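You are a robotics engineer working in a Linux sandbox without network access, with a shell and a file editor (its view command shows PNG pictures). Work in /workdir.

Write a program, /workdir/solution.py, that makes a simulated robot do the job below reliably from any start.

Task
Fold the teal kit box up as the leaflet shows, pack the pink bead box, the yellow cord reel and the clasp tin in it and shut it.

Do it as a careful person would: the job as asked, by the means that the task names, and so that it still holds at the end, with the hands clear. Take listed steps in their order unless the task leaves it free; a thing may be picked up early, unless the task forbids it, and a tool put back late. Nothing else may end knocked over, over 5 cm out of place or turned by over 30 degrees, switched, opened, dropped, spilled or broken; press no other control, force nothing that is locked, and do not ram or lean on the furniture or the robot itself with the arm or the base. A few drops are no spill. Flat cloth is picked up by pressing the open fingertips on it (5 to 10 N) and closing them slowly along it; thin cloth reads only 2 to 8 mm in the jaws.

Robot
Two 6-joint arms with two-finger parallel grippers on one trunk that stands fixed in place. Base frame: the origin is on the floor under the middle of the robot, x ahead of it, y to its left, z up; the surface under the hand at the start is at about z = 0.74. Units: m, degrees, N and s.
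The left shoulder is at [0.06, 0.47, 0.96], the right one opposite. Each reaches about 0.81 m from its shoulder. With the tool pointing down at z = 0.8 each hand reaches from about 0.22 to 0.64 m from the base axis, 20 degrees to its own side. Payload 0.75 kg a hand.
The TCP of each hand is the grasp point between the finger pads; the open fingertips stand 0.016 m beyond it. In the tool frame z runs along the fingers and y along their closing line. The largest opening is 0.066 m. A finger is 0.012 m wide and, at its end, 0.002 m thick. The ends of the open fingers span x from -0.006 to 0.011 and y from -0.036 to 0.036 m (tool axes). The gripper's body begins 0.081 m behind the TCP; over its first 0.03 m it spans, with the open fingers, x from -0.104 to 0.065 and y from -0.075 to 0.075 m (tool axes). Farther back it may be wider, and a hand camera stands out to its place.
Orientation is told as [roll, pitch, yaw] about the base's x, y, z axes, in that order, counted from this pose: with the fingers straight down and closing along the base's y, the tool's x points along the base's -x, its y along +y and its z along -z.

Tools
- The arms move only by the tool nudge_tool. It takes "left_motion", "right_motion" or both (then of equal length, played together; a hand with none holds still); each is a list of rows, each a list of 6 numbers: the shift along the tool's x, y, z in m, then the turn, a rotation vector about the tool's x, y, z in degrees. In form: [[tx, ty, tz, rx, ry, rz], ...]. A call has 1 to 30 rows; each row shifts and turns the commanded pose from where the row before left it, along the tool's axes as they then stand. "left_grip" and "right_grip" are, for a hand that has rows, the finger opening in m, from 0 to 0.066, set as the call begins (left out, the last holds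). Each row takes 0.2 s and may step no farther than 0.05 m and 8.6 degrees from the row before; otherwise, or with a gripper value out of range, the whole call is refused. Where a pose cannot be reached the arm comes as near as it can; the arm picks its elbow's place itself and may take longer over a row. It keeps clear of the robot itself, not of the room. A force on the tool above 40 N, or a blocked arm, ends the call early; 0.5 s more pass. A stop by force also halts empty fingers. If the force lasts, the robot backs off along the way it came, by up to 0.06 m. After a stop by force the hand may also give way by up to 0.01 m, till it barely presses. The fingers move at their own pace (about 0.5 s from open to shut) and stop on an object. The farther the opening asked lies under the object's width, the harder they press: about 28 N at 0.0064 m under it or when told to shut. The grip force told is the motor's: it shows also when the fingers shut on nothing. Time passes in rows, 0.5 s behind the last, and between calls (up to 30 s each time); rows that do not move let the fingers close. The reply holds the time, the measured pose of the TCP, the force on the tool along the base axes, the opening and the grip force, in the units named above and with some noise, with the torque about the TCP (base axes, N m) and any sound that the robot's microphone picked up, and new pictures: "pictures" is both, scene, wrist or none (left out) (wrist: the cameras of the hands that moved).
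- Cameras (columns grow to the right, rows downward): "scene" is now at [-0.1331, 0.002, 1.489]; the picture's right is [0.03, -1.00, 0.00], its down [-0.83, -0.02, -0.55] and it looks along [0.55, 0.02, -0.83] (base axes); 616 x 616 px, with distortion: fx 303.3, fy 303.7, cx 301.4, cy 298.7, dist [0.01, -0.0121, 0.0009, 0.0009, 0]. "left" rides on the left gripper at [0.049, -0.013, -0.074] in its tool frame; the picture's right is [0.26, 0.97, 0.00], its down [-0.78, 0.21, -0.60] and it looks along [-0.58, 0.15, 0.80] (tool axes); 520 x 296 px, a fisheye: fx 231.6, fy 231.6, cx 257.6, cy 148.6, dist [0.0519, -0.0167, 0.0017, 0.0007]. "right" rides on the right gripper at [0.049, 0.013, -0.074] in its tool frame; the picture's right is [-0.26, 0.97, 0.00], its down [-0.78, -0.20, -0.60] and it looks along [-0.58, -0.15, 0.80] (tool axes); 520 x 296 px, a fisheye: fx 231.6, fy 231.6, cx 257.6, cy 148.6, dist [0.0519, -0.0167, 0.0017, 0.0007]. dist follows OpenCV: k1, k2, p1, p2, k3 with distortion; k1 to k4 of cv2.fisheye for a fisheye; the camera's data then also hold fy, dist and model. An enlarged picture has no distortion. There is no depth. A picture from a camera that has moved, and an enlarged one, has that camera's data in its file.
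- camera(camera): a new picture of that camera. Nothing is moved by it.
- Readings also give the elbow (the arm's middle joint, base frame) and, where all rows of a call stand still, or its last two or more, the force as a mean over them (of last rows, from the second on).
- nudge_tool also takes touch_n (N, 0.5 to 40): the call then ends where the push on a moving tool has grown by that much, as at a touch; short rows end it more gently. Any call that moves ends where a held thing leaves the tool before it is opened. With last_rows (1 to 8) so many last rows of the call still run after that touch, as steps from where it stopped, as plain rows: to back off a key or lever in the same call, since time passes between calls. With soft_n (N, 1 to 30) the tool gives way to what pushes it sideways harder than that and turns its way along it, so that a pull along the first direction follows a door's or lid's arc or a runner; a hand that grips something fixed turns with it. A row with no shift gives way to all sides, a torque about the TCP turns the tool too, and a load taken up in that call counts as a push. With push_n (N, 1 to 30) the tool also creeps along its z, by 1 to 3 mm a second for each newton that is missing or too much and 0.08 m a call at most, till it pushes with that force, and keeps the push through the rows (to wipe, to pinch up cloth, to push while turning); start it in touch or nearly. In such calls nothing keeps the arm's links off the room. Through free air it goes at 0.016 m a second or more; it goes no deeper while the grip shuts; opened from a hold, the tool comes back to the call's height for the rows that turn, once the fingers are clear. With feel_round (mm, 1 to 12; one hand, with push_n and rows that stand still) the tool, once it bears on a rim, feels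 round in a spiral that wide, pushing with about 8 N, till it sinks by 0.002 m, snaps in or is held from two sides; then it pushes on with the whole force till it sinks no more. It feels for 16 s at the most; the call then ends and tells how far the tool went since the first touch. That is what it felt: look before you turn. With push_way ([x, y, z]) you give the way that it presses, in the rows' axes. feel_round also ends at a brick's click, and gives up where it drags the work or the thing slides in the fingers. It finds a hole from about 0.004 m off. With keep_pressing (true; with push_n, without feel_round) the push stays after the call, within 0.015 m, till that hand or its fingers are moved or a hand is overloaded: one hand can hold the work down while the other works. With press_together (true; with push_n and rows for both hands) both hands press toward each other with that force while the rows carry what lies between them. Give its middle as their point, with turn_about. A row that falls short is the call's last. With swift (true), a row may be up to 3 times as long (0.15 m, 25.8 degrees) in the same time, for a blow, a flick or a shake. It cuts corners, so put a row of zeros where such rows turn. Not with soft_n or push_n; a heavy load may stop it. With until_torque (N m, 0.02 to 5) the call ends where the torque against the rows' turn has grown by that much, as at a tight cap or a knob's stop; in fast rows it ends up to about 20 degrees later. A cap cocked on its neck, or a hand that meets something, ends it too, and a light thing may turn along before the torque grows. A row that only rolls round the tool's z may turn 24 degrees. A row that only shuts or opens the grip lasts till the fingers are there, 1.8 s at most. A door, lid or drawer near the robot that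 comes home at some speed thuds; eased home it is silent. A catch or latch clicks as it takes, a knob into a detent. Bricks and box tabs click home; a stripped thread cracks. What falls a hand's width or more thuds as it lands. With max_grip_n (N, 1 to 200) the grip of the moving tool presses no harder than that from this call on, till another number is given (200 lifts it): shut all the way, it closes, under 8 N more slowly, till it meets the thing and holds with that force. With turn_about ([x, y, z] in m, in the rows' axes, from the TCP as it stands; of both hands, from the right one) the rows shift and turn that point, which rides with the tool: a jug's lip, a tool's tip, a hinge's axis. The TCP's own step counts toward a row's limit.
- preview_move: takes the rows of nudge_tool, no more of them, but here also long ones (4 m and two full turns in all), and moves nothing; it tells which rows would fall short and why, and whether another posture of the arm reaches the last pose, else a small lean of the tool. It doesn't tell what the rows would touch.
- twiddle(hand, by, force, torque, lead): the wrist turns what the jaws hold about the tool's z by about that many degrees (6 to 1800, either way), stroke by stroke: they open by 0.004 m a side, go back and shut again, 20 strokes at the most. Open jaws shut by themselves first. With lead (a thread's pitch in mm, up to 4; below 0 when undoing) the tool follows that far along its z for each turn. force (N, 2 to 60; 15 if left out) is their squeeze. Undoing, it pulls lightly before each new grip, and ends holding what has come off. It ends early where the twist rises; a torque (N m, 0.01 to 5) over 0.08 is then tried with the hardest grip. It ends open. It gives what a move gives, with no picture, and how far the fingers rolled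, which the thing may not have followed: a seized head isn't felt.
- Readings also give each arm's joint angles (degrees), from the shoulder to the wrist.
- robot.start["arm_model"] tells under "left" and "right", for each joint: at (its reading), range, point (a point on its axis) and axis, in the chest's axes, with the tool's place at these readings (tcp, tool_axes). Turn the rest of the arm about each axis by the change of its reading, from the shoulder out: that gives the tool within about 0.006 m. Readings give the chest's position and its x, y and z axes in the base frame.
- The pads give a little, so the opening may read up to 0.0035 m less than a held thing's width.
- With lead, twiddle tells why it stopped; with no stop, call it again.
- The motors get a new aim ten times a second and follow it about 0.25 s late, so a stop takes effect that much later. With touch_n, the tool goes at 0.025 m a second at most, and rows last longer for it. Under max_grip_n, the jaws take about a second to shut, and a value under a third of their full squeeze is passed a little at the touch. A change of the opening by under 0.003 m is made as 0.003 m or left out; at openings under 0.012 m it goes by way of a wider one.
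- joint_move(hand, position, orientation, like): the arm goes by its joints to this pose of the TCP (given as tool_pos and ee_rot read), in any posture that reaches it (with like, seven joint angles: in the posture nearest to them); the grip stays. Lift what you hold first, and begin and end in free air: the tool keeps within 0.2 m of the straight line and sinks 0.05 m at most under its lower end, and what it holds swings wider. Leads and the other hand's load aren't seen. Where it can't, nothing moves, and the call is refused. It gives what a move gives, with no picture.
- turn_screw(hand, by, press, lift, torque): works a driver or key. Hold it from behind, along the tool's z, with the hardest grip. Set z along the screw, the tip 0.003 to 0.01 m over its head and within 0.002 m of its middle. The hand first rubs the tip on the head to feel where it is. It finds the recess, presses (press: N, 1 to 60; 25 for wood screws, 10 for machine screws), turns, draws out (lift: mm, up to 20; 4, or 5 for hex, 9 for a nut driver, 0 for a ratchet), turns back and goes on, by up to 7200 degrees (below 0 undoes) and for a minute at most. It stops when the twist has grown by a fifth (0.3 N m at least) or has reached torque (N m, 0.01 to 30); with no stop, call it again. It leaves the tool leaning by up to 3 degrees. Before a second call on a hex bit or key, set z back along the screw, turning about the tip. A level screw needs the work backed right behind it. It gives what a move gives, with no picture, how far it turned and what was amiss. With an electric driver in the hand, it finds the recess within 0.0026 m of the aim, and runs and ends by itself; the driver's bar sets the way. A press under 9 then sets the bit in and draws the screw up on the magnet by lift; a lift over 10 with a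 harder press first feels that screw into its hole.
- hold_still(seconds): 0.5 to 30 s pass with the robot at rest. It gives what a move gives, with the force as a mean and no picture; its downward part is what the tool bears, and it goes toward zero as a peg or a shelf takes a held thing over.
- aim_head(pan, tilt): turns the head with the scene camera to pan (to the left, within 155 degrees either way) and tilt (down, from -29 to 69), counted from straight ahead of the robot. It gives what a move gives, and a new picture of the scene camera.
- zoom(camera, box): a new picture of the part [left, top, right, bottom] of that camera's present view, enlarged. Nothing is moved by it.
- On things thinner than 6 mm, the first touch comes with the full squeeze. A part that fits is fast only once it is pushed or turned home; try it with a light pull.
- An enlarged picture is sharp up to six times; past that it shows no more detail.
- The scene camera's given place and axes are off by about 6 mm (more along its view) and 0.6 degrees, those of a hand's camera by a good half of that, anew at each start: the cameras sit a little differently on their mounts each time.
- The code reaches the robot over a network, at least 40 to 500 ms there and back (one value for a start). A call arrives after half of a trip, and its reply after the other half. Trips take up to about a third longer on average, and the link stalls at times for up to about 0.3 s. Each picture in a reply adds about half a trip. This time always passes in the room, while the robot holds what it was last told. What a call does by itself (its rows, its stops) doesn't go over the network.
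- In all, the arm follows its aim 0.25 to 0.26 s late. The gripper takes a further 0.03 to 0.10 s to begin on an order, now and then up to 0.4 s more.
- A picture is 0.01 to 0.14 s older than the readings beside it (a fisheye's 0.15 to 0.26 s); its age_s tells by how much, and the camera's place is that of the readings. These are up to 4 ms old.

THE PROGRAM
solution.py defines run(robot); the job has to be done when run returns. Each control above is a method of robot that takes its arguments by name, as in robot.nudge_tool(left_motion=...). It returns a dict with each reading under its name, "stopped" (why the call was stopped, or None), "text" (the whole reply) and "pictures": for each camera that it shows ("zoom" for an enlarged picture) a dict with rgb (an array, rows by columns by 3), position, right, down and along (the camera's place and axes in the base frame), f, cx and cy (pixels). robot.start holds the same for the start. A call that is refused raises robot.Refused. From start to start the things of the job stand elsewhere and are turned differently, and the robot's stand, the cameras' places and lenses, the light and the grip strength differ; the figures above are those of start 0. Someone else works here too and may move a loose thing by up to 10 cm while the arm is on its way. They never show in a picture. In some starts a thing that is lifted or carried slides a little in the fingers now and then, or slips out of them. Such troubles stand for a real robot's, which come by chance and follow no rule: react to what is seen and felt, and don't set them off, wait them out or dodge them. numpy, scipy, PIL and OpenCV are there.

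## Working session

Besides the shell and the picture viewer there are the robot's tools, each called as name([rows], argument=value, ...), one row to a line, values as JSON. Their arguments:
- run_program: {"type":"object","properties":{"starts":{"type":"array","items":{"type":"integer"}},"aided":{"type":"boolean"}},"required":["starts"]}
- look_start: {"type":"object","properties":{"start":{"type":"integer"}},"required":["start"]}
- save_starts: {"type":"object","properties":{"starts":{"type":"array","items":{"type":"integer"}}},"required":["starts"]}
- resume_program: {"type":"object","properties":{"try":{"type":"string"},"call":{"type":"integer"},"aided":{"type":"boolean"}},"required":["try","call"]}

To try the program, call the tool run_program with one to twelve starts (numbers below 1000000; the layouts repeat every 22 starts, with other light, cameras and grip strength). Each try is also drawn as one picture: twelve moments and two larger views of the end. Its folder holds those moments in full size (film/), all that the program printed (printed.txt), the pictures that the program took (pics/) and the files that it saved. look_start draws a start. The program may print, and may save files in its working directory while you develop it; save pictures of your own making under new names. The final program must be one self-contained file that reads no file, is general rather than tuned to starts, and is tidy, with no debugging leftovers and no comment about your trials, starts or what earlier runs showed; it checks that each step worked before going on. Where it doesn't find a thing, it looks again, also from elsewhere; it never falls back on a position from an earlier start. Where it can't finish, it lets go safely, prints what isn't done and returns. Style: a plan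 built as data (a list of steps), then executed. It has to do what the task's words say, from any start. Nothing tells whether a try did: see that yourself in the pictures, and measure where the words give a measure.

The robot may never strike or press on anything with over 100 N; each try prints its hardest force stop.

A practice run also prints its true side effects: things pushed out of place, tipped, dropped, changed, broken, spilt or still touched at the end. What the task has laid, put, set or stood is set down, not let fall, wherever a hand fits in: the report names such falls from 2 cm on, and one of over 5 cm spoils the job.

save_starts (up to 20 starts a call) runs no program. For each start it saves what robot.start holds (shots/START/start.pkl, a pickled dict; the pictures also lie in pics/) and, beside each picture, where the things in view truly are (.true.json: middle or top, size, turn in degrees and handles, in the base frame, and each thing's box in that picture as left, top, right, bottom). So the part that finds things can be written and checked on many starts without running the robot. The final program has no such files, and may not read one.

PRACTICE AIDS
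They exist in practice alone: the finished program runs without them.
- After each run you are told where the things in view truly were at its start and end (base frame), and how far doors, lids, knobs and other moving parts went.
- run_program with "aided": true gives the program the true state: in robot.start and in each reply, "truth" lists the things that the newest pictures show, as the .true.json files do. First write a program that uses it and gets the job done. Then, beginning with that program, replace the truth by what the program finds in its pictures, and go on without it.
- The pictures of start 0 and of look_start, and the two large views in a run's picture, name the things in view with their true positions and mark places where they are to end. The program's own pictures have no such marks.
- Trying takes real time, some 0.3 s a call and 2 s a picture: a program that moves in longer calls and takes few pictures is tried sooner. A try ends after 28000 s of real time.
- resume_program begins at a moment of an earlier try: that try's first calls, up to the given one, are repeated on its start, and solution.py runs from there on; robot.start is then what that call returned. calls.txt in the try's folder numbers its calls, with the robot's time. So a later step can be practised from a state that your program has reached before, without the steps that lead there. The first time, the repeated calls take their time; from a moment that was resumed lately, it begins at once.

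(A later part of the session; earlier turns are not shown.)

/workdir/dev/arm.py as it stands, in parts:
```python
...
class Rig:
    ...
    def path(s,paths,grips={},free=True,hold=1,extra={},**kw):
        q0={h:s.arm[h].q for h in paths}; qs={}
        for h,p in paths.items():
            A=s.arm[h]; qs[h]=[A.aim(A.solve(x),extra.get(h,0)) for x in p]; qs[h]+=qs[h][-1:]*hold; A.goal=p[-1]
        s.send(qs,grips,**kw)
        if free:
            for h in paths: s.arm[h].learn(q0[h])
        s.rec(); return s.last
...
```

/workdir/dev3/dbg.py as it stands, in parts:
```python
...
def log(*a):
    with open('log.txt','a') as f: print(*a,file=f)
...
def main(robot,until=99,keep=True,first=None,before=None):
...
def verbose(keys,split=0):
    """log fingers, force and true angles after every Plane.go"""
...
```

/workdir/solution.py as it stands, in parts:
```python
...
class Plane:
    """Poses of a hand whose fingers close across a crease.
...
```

View /workdir/runs/099_start113/film.png

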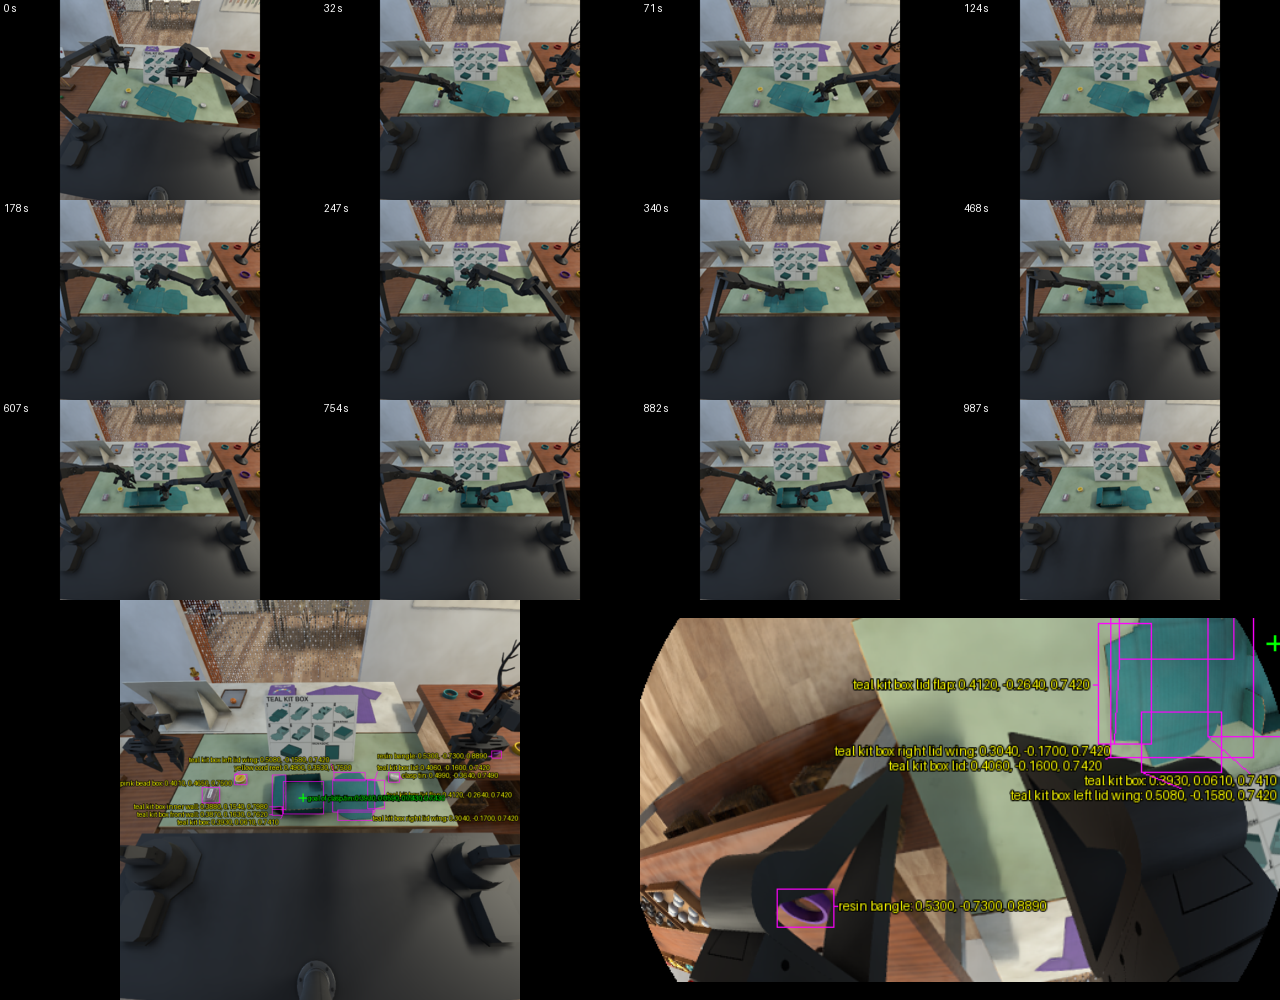

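```bash
cd /workdir; ls runs/099_start113; ls runs/099_start113/film; ls runs/099_start113/pics | tail -70 | tr '\n' ' '; cut -c1-150 runs/099_start113/calls.txt | sed -n '470,600p'; cat dev/v; cat dev3/dbg.py
```

```text
calls.txt
film
film.png
pics
printed.txt
solution.py
00_0s.png
01_32s.png
02_71s.png
03_124s.png
04_178s.png
05_247s.png
06_340s.png
07_468s.png
08_607s.png
09_754s.png
10_882s.png
11_987s.png
539_zoom.json 539_zoom.png 545_zoom.json 545_zoom.png 558_zoom.json 558_zoom.png 559_right.json 559_right.png 560_zoom.json 560_zoom.png 561_right.json 561_right.png 576_zoom.json 576_zoom.png 577_right.json 577_right.png 578_zoom.json 578_zoom.png 579_right.json 579_right.png 584_zoom.json 584_zoom.png 591_zoom.json 591_zoom.png 599_zoom.json 599_zoom.png 600_left.json 600_left.png 628_zoom.json 628_zoom.png 629_zoom.json 629_zoom.png 630_zoom.json 630_zoom.png 633_zoom.json 633_zoom.png 634_zoom.json 634_zoom.png 642_zoom.json 642_zoom.png 671_zoom.json 671_zoom.png 672_zoom.json 672_zoom.png 673_zoom.json 673_zoom.png 676_zoom.json 676_zoom.png 677_zoom.json 677_zoom.png 683_zoom.json 683_zoom.png 713_zoom.json 713_zoom.png 714_zoom.json 714_zoom.png 715_zoom.json 715_zoom.png 718_zoom.json 718_zoom.png 719_zoom.json 719_zoom.png 726_zoom.json 726_zoom.png 755_zoom.json 755_zoom.png 756_zoom.json 756_zoom.png 757_zoom.json 757_zoom.png 470 641.9 s joint_move
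471 643.9 s nudge_tool
472 645.0 s nudge_tool
473 646.1 s nudge_tool
474 647.4 s nudge_tool
475 648.5 s nudge_tool
476 650.2 s joint_move
477 652.2 s nudge_tool
478 653.3 s nudge_tool
479 654.4 s nudge_tool
480 655.7 s nudge_tool
481 656.7 s nudge_tool
482 659.4 s nudge_tool
483 660.7 s nudge_tool
484 662.0 s nudge_tool
485 663.8 s nudge_tool
486 665.7 s joint_move
487 667.6 s nudge_tool
488 669.2 s joint_move
489 669.4 s zoom
490 670.1 s zoom
491 671.9 s joint_move
492 674.0 s nudge_tool
493 675.2 s nudge_tool
494 676.3 s nudge_tool
495 676.5 s zoom
496 678.7 s joint_move
497 680.7 s nudge_tool
498 683.8 s nudge_tool
499 685.7 s nudge_tool
500 687.8 s nudge_tool
501 689.0 s nudge_tool
502 691.0 s nudge_tool
503 692.3 s nudge_tool
504 693.4 s nudge_tool
505 694.5 s nudge_tool
506 695.8 s nudge_tool
507 697.7 s nudge_tool
508 697.9 s zoom
509 698.1 s camera
510 698.6 s zoom
511 698.9 s camera
512 700.1 s nudge_tool
513 701.9 s joint_move
514 703.9 s nudge_tool
515 707.2 s nudge_tool
516 709.1 s nudge_tool
517 711.2 s nudge_tool
518 712.5 s nudge_tool
519 714.4 s nudge_tool
520 716.2 s nudge_tool
521 717.3 s nudge_tool
522 718.3 s nudge_tool
523 719.6 s nudge_tool
524 721.5 s nudge_tool
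525 721.7 s zoom
526 721.9 s camera
527 722.4 s zoom
528 722.7 s camera
529 724.1 s nudge_tool
530 726.0 s joint_move
531 727.9 s nudge_tool
532 729.5 s joint_move
533 729.7 s zoom
534 733.6 s joint_move
535 735.5 s nudge_tool
536 736.6 s nudge_tool
537 738.2 s nudge_tool
538 739.1 s nudge_tool
539 740.6 s nudge_tool
540 740.8 s zoom
541 742.8 s joint_move
542 745.1 s nudge_tool
543 746.1 s nudge_tool
544 747.6 s nudge_tool
545 753.9 s nudge_tool
546 757.2 s nudge_tool
547 757.4 s zoom
548 757.6 s camera
549 759.7 s nudge_tool
550 763.1 s nudge_tool
551 764.6 s nudge_tool
552 766.1 s nudge_tool
553 767.6 s nudge_tool
554 769.2 s nudge_tool
555 770.9 s nudge_tool
556 773.1 s nudge_tool
557 775.1 s nudge_tool
558 776.2 s nudge_tool
559 777.2 s nudge_tool
560 779.0 s nudge_tool
561 780.1 s nudge_tool
562 781.7 s nudge_tool
563 782.7 s nudge_tool
564 783.8 s nudge_tool
565 785.3 s nudge_tool
566 787.5 s nudge_tool
567 789.0 s nudge_tool
568 790.3 s nudge_tool
569 792.4 s nudge_tool
570 793.9 s nudge_tool
571 794.9 s nudge_tool
572 796.7 s joint_move
573 798.6 s nudge_tool
574 801.1 s joint_move
575 801.3 s zoom
576 801.8 s zoom
577 802.3 s zoom
578 804.8 s nudge_tool
579 806.5 s nudge_tool
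580 806.6 s zoom
581 807.3 s zoom
582 810.1 s joint_move
583 812.0 s nudge_tool
584 813.0 s nudge_tool
585 814.1 s nudge_tool
586 815.8 s nudge_tool
587 816.6 s nudge_tool
588 818.1 s nudge_tool
589 818.4 s zoom
590 820.4 s joint_move
591 822.3 s nudge_tool
592 823.4 s nudge_tool
593 824.5 s nudge_tool
594 827.7 s nudge_tool
595 828.8 s nudge_tool
596 830.1 s nudge_tool
597 831.6 s nudge_tool
598 834.0 s nudge_tool
599 835.5 s nudge_tool
600 836.6 s nudge_tool
#!/usr/bin/env python3
# dev/v cols width run:pic run:pic ...   -> tmp/a.png
import sys,glob,cv2,numpy as np
cols,W=int(sys.argv[1]),int(sys.argv[2]); ims=[]
for a in sys.argv[3:]:
    r,ps=a.split(':'); d=glob.glob('/workdir/runs/'+r)[0]
    for p in ps.split(','):
        if '-' in p:
            lo,hi=map(int,p.split('-')); fs=sorted([f for f in glob.glob(d+'/pics/*.png') if lo<=int(f.split('/')[-1].split('_')[0])<=hi],key=lambda f:int(f.split('/')[-1].split('_')[0]))
        else: fs=glob.glob(d+'/pics/%03d_*.png'%int(p)) if p.isdigit() else sorted(glob.glob(d+'/'+p))
        for f in fs:
            im=cv2.imread(f); im=cv2.resize(im,(W,int(W*im.shape[0]/im.shape[1])),interpolation=cv2.INTER_AREA); cv2.putText(im,r[-7:]+' '+f.split('/')[-1][:-4],(4,16),0,.5,(0,255,255),1); ims.append(im)
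rows=[]
for i in range(0,len(ims),cols):
    g=ims[i:i+cols]; H=max(x.shape[0] for x in g); g=[np.pad(x,((0,H-x.shape[0]),(0,0),(0,0))) for x in g]
    rows.append(np.pad(np.hstack(g),((0,0),(0,W*(cols-len(g))),(0,0))))
cv2.imwrite('/workdir/tmp/a.png',np.vstack(rows)); print(len(ims))
"""dev wrapper: logs truth against estimates, saves the job's state before every step so that a resumed try goes on from there"""
import sys,pickle,glob,time,io,traceback,importlib; sys.path.insert(0,'/workdir/dev3')
import whole as W
from whole import *
np.set_printoptions(precision=1,suppress=True,linewidth=200)
def log(*a):
    with open('log.txt','a') as f: print(*a,file=f)
W.print=lambda *a:log('##',*a)
SKIP=('t:','left_','right_','chest','head','left joints','right joints','stops so far','hardest')
S={'truth':None,'job':None}
PIV={'':(0,0),' right side':(-86.6,0),' left side':(86.6,0),' front wall':(0,86.6),' back wall':(0,-86.6)}
def short(n): return ''.join(w[0] for w in n.split()) if ' ' in n else n
def truth_box(T):
    T={t['name'][12:]:t for t in T if t['name'].startswith('teal kit box')}; k=[n for n in PIV if n in T]
    if len(k)<2: return None,{}
    X=np.array([PIV[n] for n in k]); Y=np.array([T[n].get('pivot',T[n]['centre'])[:2] for n in k])*1000
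    x=X-X.mean(0); y=Y-Y.mean(0); yaw=atan((x[:,0]*y[:,1]-x[:,1]*y[:,0]).sum(),(x*y).sum()); c=Y.mean(0)-rz(yaw)[:2,:2]@X.mean(0)
    far,near=('left','right') if cos(yaw)>0 else ('right','left')
    return np.r_[c,yaw],{n.strip().replace(far,'far').replace(near,'near').replace('lid wing','wing').replace('lid flap','flap'):t['now'] for n,t in T.items() if 'now' in t}
class Spy:
    def __init__(s,robot): s.r=robot; s.start=robot.start; s.Refused=robot.Refused; s.t=robot.start['t']; s.last=robot.start
    def __getattr__(s,name):
        f=getattr(s.r,name)
        def g(**k):
            r=f(**k)
            if 't' in r: s.t=r['t']; s.last=r
            if r.get('truth'):
                if name=='zoom' or not S['truth']: S['truth']=r['truth']
                else: S['truth']=list({t['name']:t for t in S['truth']+r['truth']}.values())
            if S.get('forces') and name=='nudge_tool': log('  #%d'%s.r._n,*[f"{h[0]} {1000*np.array(r[h+'_tool_pos'])} F{np.round(r[h+'_wrist_force'])}" for h in('left','right')])
            if name in('nudge_tool','joint_move'):
                for l in r['text'].split('\n'):
                    if l.strip() not in('','taken') and not l.startswith(SKIP) and 'so far' not in l and not l.startswith('picture'): log('    > #%d'%s.r._n,l[:130])
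            return r
        return g
def report(tag,box,moved=()):
    rb=S['robot']; o=f"{tag} #{rb.r._n} {box.state[:3]}"; place,A=truth_box(S['truth'] or [])
    if place is not None: d=box.state[:3]-place; d[2]=(d[2]+180)%360-180; o+=f" err {d}"
    for n in NAMES[1:]:
        if n in moved or abs(box[n]-A.get(n,box[n]))>4: o+=f" {short(n)}={box[n]:.0f}"+(f"({A[n]:.0f})" if n in A else '')
    log(o)
def hook(owner,name,after):
    f=getattr(owner,name)
    def g(*a,**k):
        r=f(*a,**k); after(r,*a,**k); return r
    setattr(owner,name,g)
_align=W.align
def align2(*a,**k):
    r=_align(*a,**k); S['fits']=r[-1]; return r
W.align=align2
_track=W.Eyes.track
def track(e,box,moved,arm=None):
    S['views']=[]; t=time.time()
    try: r=_track(e,box,moved,arm)
    except Trouble: log('   track failed',S['fits']); raise
    finally:
        if S.get('keep'): pickle.dump((box.state,moved,[(np.uint8(v.raw),v.pose,v.focal,v.centre,v.fisheye) for v in S['views']],truth_box(S['truth'] or [])),open('tr_%04d.pkl'%S['robot'].r._n,'wb'))
    report('   look '+'/'.join('%.0f'%(100*f) for f in S['fits']),r,moved); return r
W.Eyes.track=track
hook(W.View,'__init__',lambda r,v,p:(setattr(v,'raw',p['rgb']),S.setdefault('views',[]).append(v)))
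hook(W.Eyes,'find_box',lambda r,*a:report('   find',r[0]))
hook(W.Eyes,'calibrate',lambda r,*a:(report('   cal',r[0]),log('   fits',np.sort(r[1])[[0,7,14,-1]]*100,'bounds',S['job'].near,S['job'].foot,S['job'].ends)))
def items(r,job,view,*names):
    T={t['name']:t for t in S['truth'] or []}
    log('   items #%d'%S['robot'].r._n,*[f"{n.split()[-1]} "+('?' if n in r else f"{job.items[n][0][:2]}")+(f" err {job.items[n][0][:2]-1000*np.array(T[n]['centre'][:2])} z{1000*T[n]['centre'][2]-740:.0f}"+(f" {(job.items[n][1]-T[n]['yaw']+90)%180-90:.0f}deg" if 'bead' in n else '') if n in T and n in job.items else '') for n in names])
hook(W.Job,'notice',items)
hook(W,'best_way',lambda r,*a:log('   way',r[0].name,np.r_[r[1:3]],r[3][:2],round(r[4])))
class P(pickle.Pickler):
    def persistent_id(s,o): return 'robot' if isinstance(o,Spy) else None
class U(pickle.Unpickler):
    def persistent_load(s,k): return S['robot']
def save(job,index):
    b=io.BytesIO(); reply=job.rig.reply; job.rig.reply=None; P(b).dump(job); job.rig.reply=reply; rb=S['robot']
    pickle.dump((rb.t,rb.last['left_tool_pos']+rb.last['right_tool_pos'],index,b.getvalue()),open('job_%04d.pkl'%rb.r._n,'wb'))
def restore(robot):
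    p=robot.start['left_tool_pos']+robot.start['right_tool_pos']; best=None
    for f in sorted(glob.glob('/workdir/runs/*/job_*.pkl'))[::-1][:600]:
        t,q,i,b=pickle.load(open(f,'rb'))
        if abs(t-robot.start['t'])<1.1 and np.allclose(p,q,atol=3e-3): log('resumed',f); job=U(io.BytesIO(b)).load(); job.rig.__dict__.setdefault('squeezes',0); job.rig.__dict__.setdefault('clicks',2); job.__dict__.setdefault('flat',{}); [a.__dict__.setdefault('pressing',None) for a in job.arms]; job.rig.take(robot.start); return job,i
    raise SystemExit('no state')
def main(robot,until=99,keep=True,first=None,before=None):
    rb=S['robot']=Spy(robot); S['keep']=keep; t0=time.time()
    try:
        job,i0=restore(robot) if robot.start['t']>0 else (W.Job(rb),0); S['job']=job
        if before: before(job)
        for i,step in list(enumerate(W.PLAN))[i0 if first is None else first:until]:
            job.rig.take(rb.hold_still(seconds=.5)); save(job,i); log(f'=== {i} {step[0]} #{robot._n} t={rb.t:.0f} real={time.time()-t0:.0f}')
            if not W.carry_out(job,*step): log('GAVE UP'); break
        else: job.rig.take(rb.hold_still(seconds=.5)); save(job,i+1); log(f'=== end #{robot._n} t={rb.t:.0f} real={time.time()-t0:.0f}')
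    except Exception as e: log('CRASH',[(f.name,f.lineno) for f in traceback.extract_tb(e.__traceback__)][1:],repr(e)[:200])
def verbose(keys,split=0):
    """log fingers, force and true angles after every Plane.go"""
    f=W.Plane.go
    def go(s,*pts,**k):
        parts=[pts] if not split or len(set(pts))==1 else [pts[i:i+split] for i in range(0,len(pts),split)]
        for p in parts:
            try: f(s,*p,**{**k,'pictures':'wrist'})
            finally:
                a=s.arm; w=a.opening; u=s.outward; g=lambda p:np.array([(p-s.origin)@u,p[2]-TABLE]); R=a.pose()[1]; A=truth_box(S['robot'].last.get('truth',[])+[t for t in S['truth'] if 'now' not in t or t['name'][12:] in PIV])[1]
                A={t['name'][13:]:t['now'] for t in S['robot'].last.get('truth',[]) if 'now' in t}
                log(f"  #{S['robot'].r._n} aim {np.array(p[-1][:2])} f1={g(a.tip(s.flip*w/2))} f2={g(a.tip(-s.flip*w/2))} a={atan(R[:,2]@u,-R[2,2]):.0f} w={w:.0f} F={np.round([a.force@u,a.force[2]])}",' '.join(f'{short(n)}={A[n]:.0f}' for n in keys if n in A),*[g(1000*np.array(t['pivot'])) for t in S['robot'].last.get('truth',[]) if t['name']=='teal kit box '+keys[0]])
    W.Plane.go=go
def trace(keys,*inside):
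    """log tip (box frame), force and true angles after every move made within these functions"""
    f=W.Rig.move
    def move(s,arm,*a,**k):
        if sys._getframe(1).f_code.co_name not in inside: return f(s,arm,*a,**k)
        try: f(s,arm,*a,**{**k,'pictures':'wrist'})
        finally:
            B=S['job'].box; A={t['name'][13:]:t['now'] for t in S['robot'].last.get('truth',[]) if 'now' in t}
            log(f"  #{S['robot'].r._n} tip {B.local(arm.tip())} w={arm.opening:.0f} F={np.round(arm.force@B.axes)}",' '.join(f'{short(n)}={A[n]:.0f}' for n in keys if n in A))
    W.Rig.move=move
hook(W,'shown',lambda r,*a:log('   misfit %.2f'%r))
_slide=W.Rig.slide
def slide(s,paths,push):
    t0={a:a.tip() for a in paths}; _slide(s,paths,push)
    log('   slide',*[f"{a.name} want {(p[-1][0]-p[0][0])[:2]} got {(a.tip()-t0[a])[:2]}" for a,p in paths.items()],'goal',S['job'].box.state[:2]+0)
W.Rig.slide=slide
_stroke=W.stroke
def stroke(job,plane,length,angle,*a):
    g=W.Plane.go; F=[]
    def go(s,*p,**k):
        try: g(s,*p,**k)
        finally: F.append((s.arm.force[2],s.arm.tip(s.flip*s.arm.opening/2)[2]-TABLE))
    W.Plane.go=go
    try: _stroke(job,plane,length,angle,*a)
    finally: W.Plane.go=g; log('   stroke',plane.arm.name[0],'z%.1f'%(F[1][1] if len(F)>1 else 99),' '.join('%.0f'%f for f,_ in F))
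W.stroke=stroke
hook(W,'follow_lid',lambda r,job:report('   follow %.0f slid %.1f'%(100*S['fits'][0],r),job.box,['lid']))
hook(W,'tuck_flap',lambda r,job:log('   tucked',r))
```

```bash
cd /workdir; dev/v 3 520 099_start113:584,591,599,600,628,642,671,713,755; cat > tmp/ends.py <<'E'
import sys,glob,cv2,numpy as np,os
ims=[]
for d in sorted(glob.glob('/workdir/runs/%s_start*'%sys.argv[1])):
    f=sorted(glob.glob(d+'/pics/*_zoom.png'),key=lambda f:int(os.path.basename(f).split('_')[0]))[-1]
    im=cv2.resize(cv2.imread(f),(390,390),interpolation=cv2.INTER_AREA); cv2.putText(im,d.split('_')[-1],(4,18),0,.6,(0,255,255),2); ims.append(im)
while len(ims)%4: ims.append(0*ims[0])
cv2.imwrite('/workdir/tmp/ends.png',np.vstack([np.hstack(ims[i:i+4]) for i in range(0,len(ims),4)]))
E
python3 tmp/ends.py 099
```

```text
9
```

View /workdir/tmp/a.png

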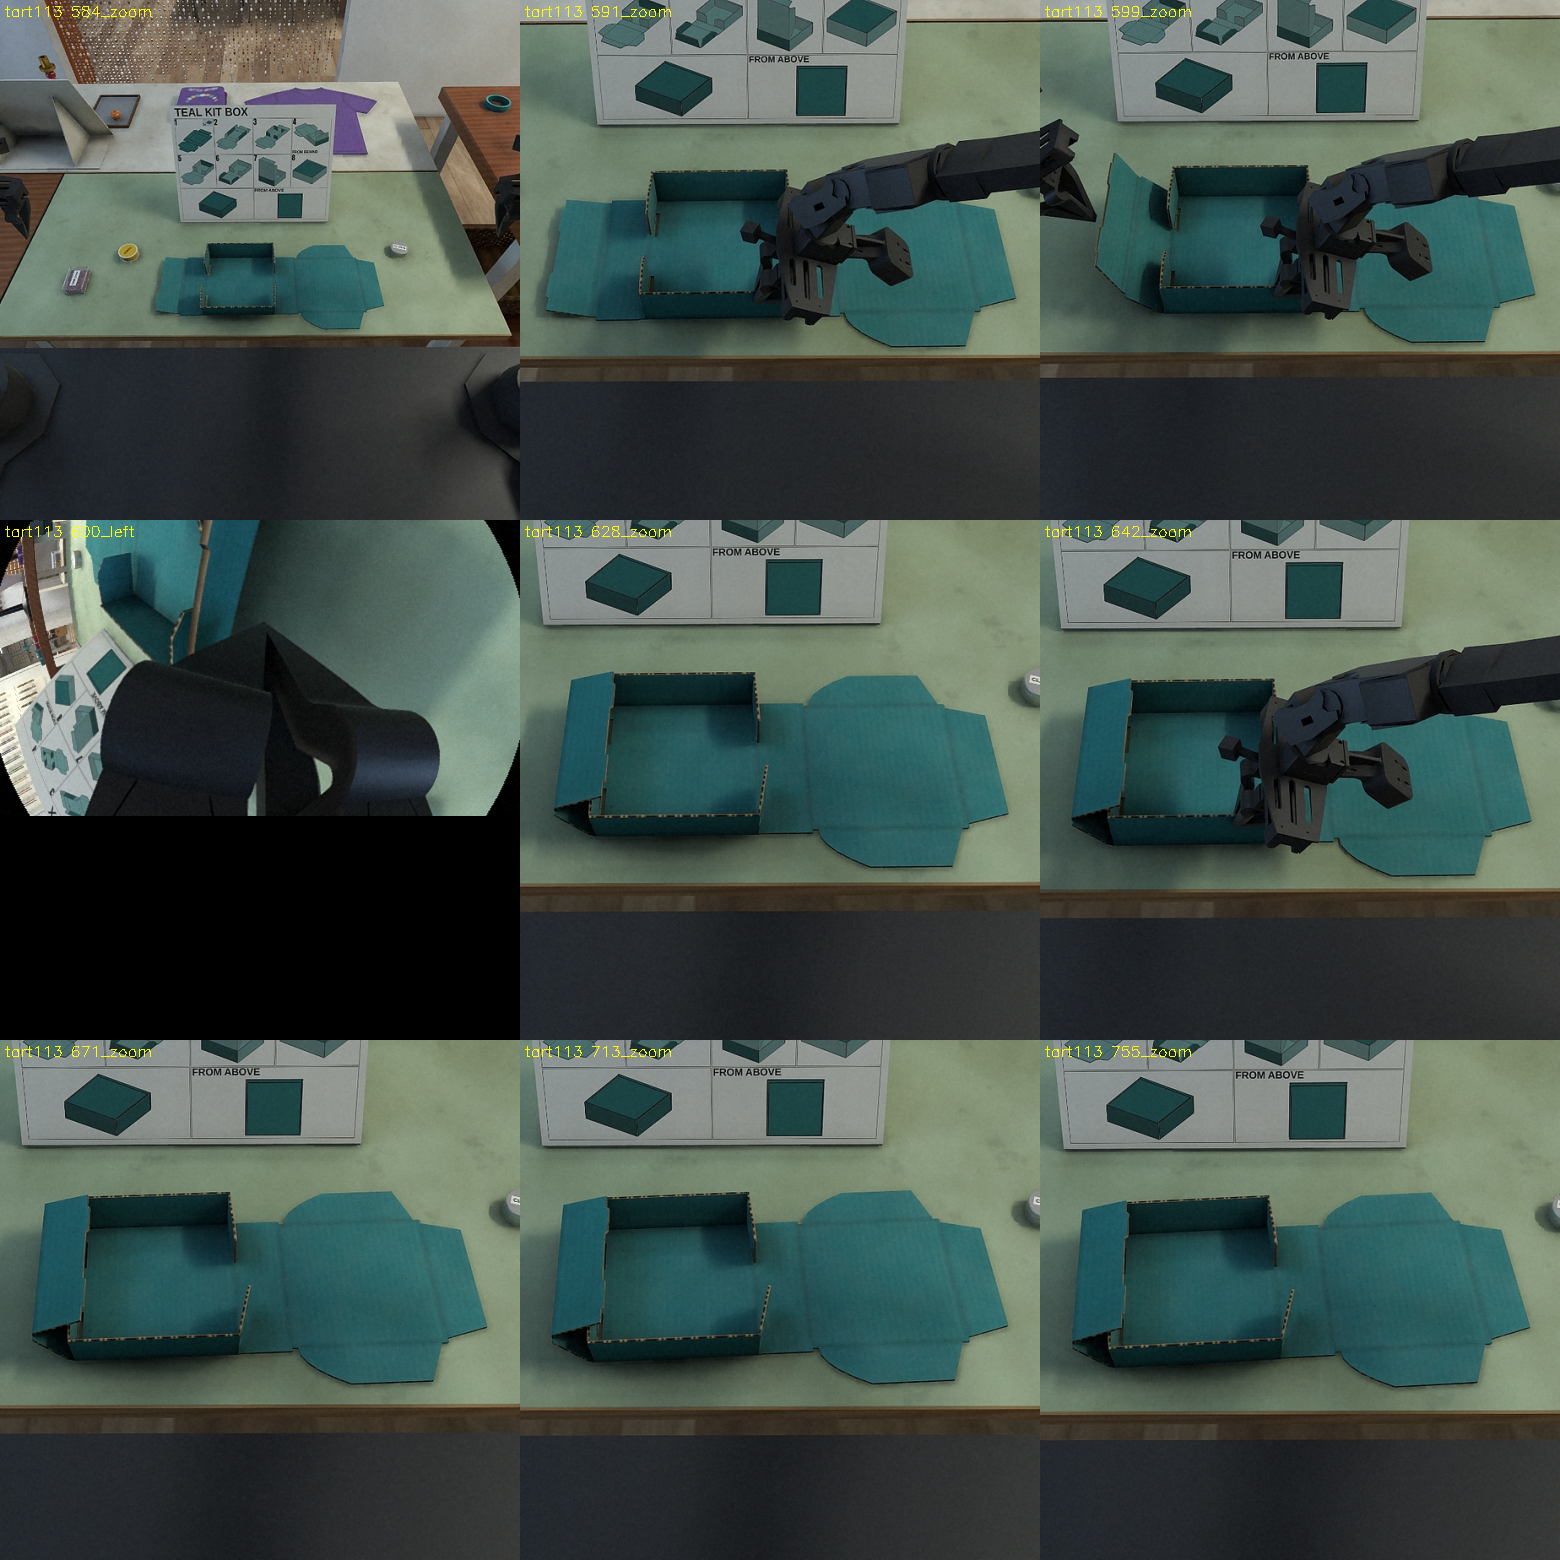

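View /workdir/tmp/ends.png

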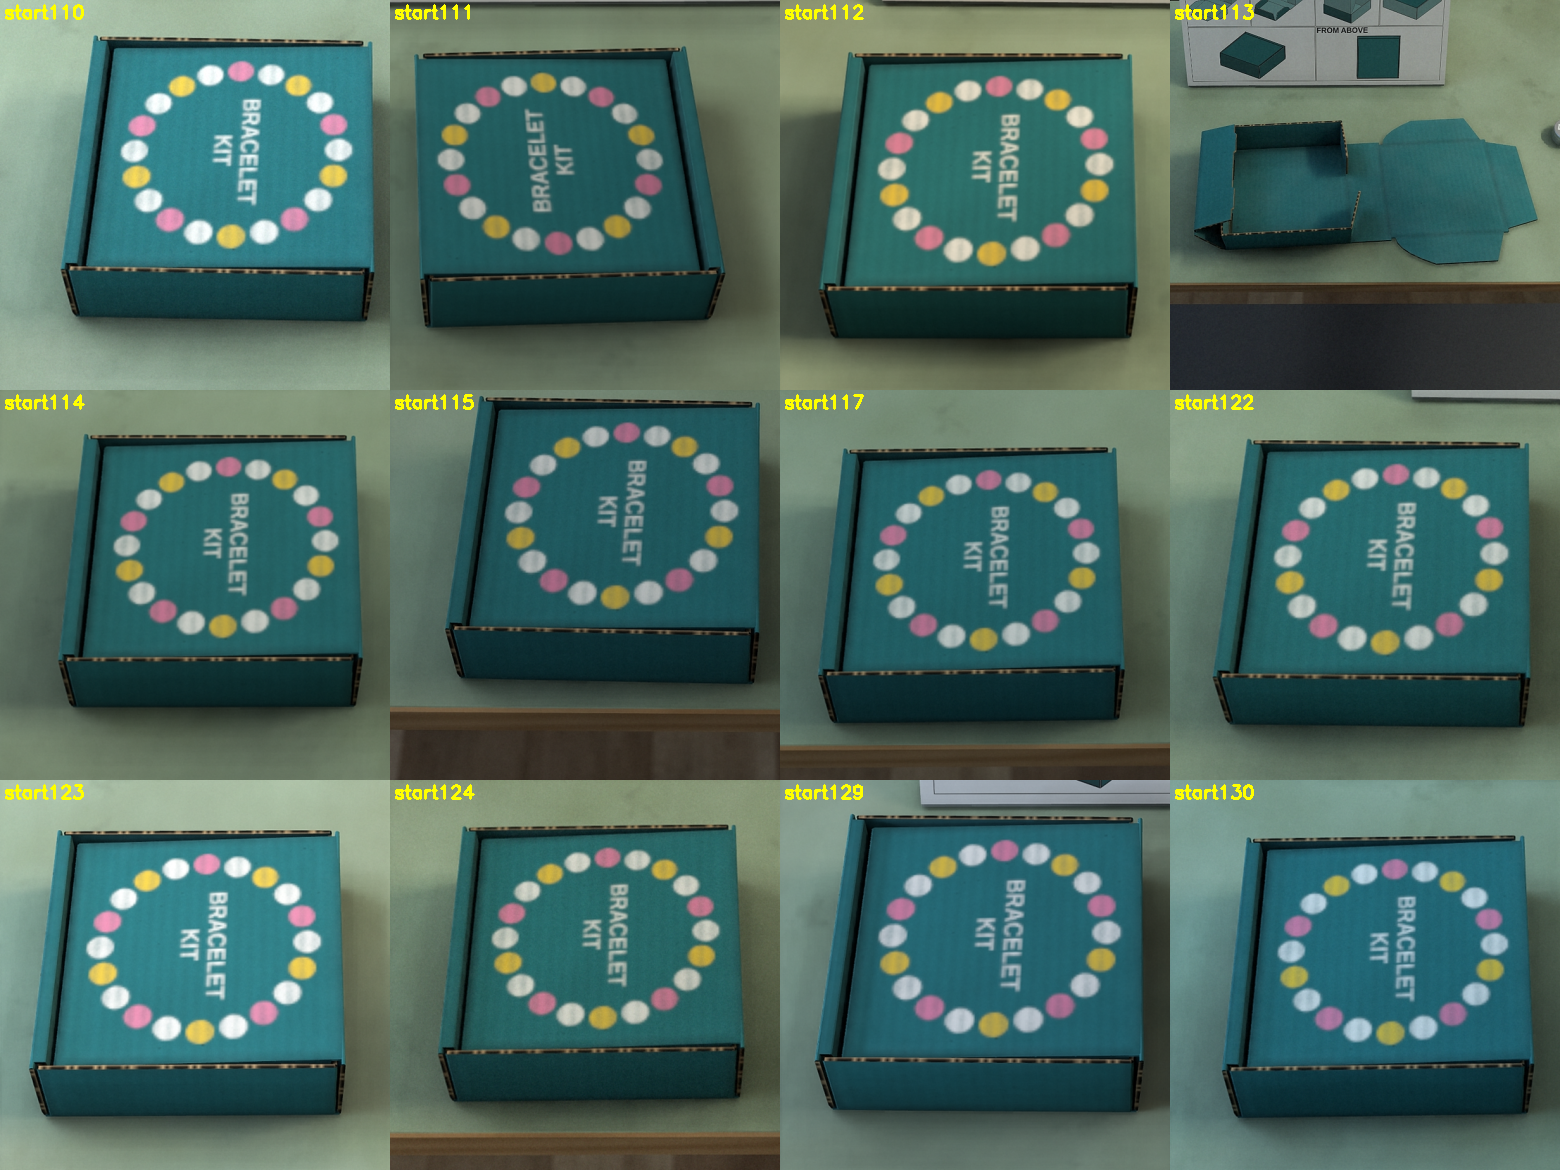

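```bash
cd /workdir; cp solution.py dev/final_099.py; cat > dev/lock.py <<'E'
import sys; sys.path.insert(0,'/workdir/dev3')
import dbg
W=dbg.W
def wrap(name):
    f=getattr(W,name)
    def g(job,*a):
        go=W.Plane.go; dbg.log('  --',name); dbg.verbose(['front wall','wall top','inner wall','far side','left side','right side','left front ear','right front ear'])
        try: return f(job,*a)
        finally: W.Plane.go=go
    setattr(W,name,g)
wrap('lock_front'); wrap('lift_front')
def run(robot): dbg.main(robot,until=10)
E
cp dev/lock.py solution.py; cat dev/s
```

```text
#!/usr/bin/env python3
# compact summary of run logs: dev/s <runprefix> [-v]
import sys,glob,re
for d in sorted(glob.glob('/workdir/runs/%s*'%sys.argv[1])):
    try: L=open(d+'/log.txt').read().split('\n')
    except OSError: continue
    out=[]; cur=''; worst=0; base=None; end=''
    for l in L:
        if l.startswith('=== '):
            out.append(cur); m=re.match(r'=== (\S+)',l); cur=' |'+m[1]+':'; end=l[l.index('#'):]
        elif l.startswith('## trouble'): cur+=' !!'+l[l.index('):')+2:][:70]+'!!'
        elif l.startswith(('GAVE','CRASH')): cur+=' '+l[:300]
        elif l.startswith('    >'):
            t=l[6:]; cur+=' '+('clk' if 'click' in t else 'LEFT' if 'left the tool' in t else '<'+t.replace('the force on the tool passed its limit','force').replace('stopped in ','')[:42]+'>')
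        elif l.startswith('   fits'): cur+=re.sub(r'\.\d*','',l[7:l.index('bounds')]).replace('  ',' ')
        elif l.startswith('   way'): cur+=' w'+l[7]
        elif l.startswith('   misfit'): cur+=' mf'+l[10:]
        elif l.startswith('   track failed'): cur+=' TF'
        elif l.startswith(('   look','   find','   cal')):
            m=re.search(r'err \[([^\]]*)\]',l)
            if m:
                e=[float(v) for v in m[1].split()]
                if l.startswith('   cal'): base=e; cur+=' e%.0f,%.0f'%tuple(e[:2])
                elif base and max(abs(a-b) for a,b in zip(e,base))>3: cur+=' E%.0f,%.0f,%.0f'%tuple(a-b for a,b in zip(e,base))
            if l.startswith('   find') and base: cur+=' F'
            if '/' in l[:16] or '-v' in sys.argv:
                for n,a,b in re.findall(r'(\w+)=(-?\d+)(?:\((-?\d+)\))?',l):
                    if n in ('wt','iw') and not cur.startswith((' |2:',' |9:')): continue
                    cur+=' '+(b if b and abs(int(a)-int(b))<4 else f'{n}{a}({b})' if b else a+'?')
    Z={h:[float(l.split()[2][1:]) for l in L if l.startswith('   stroke '+h)] for h in 'lr'}; end+=' z'+'/'.join('%.1f'%sorted(z)[len(z)//2] for z in Z.values() if z)
    print(d.split('/')[-1],end+''.join(out+[cur]))
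```

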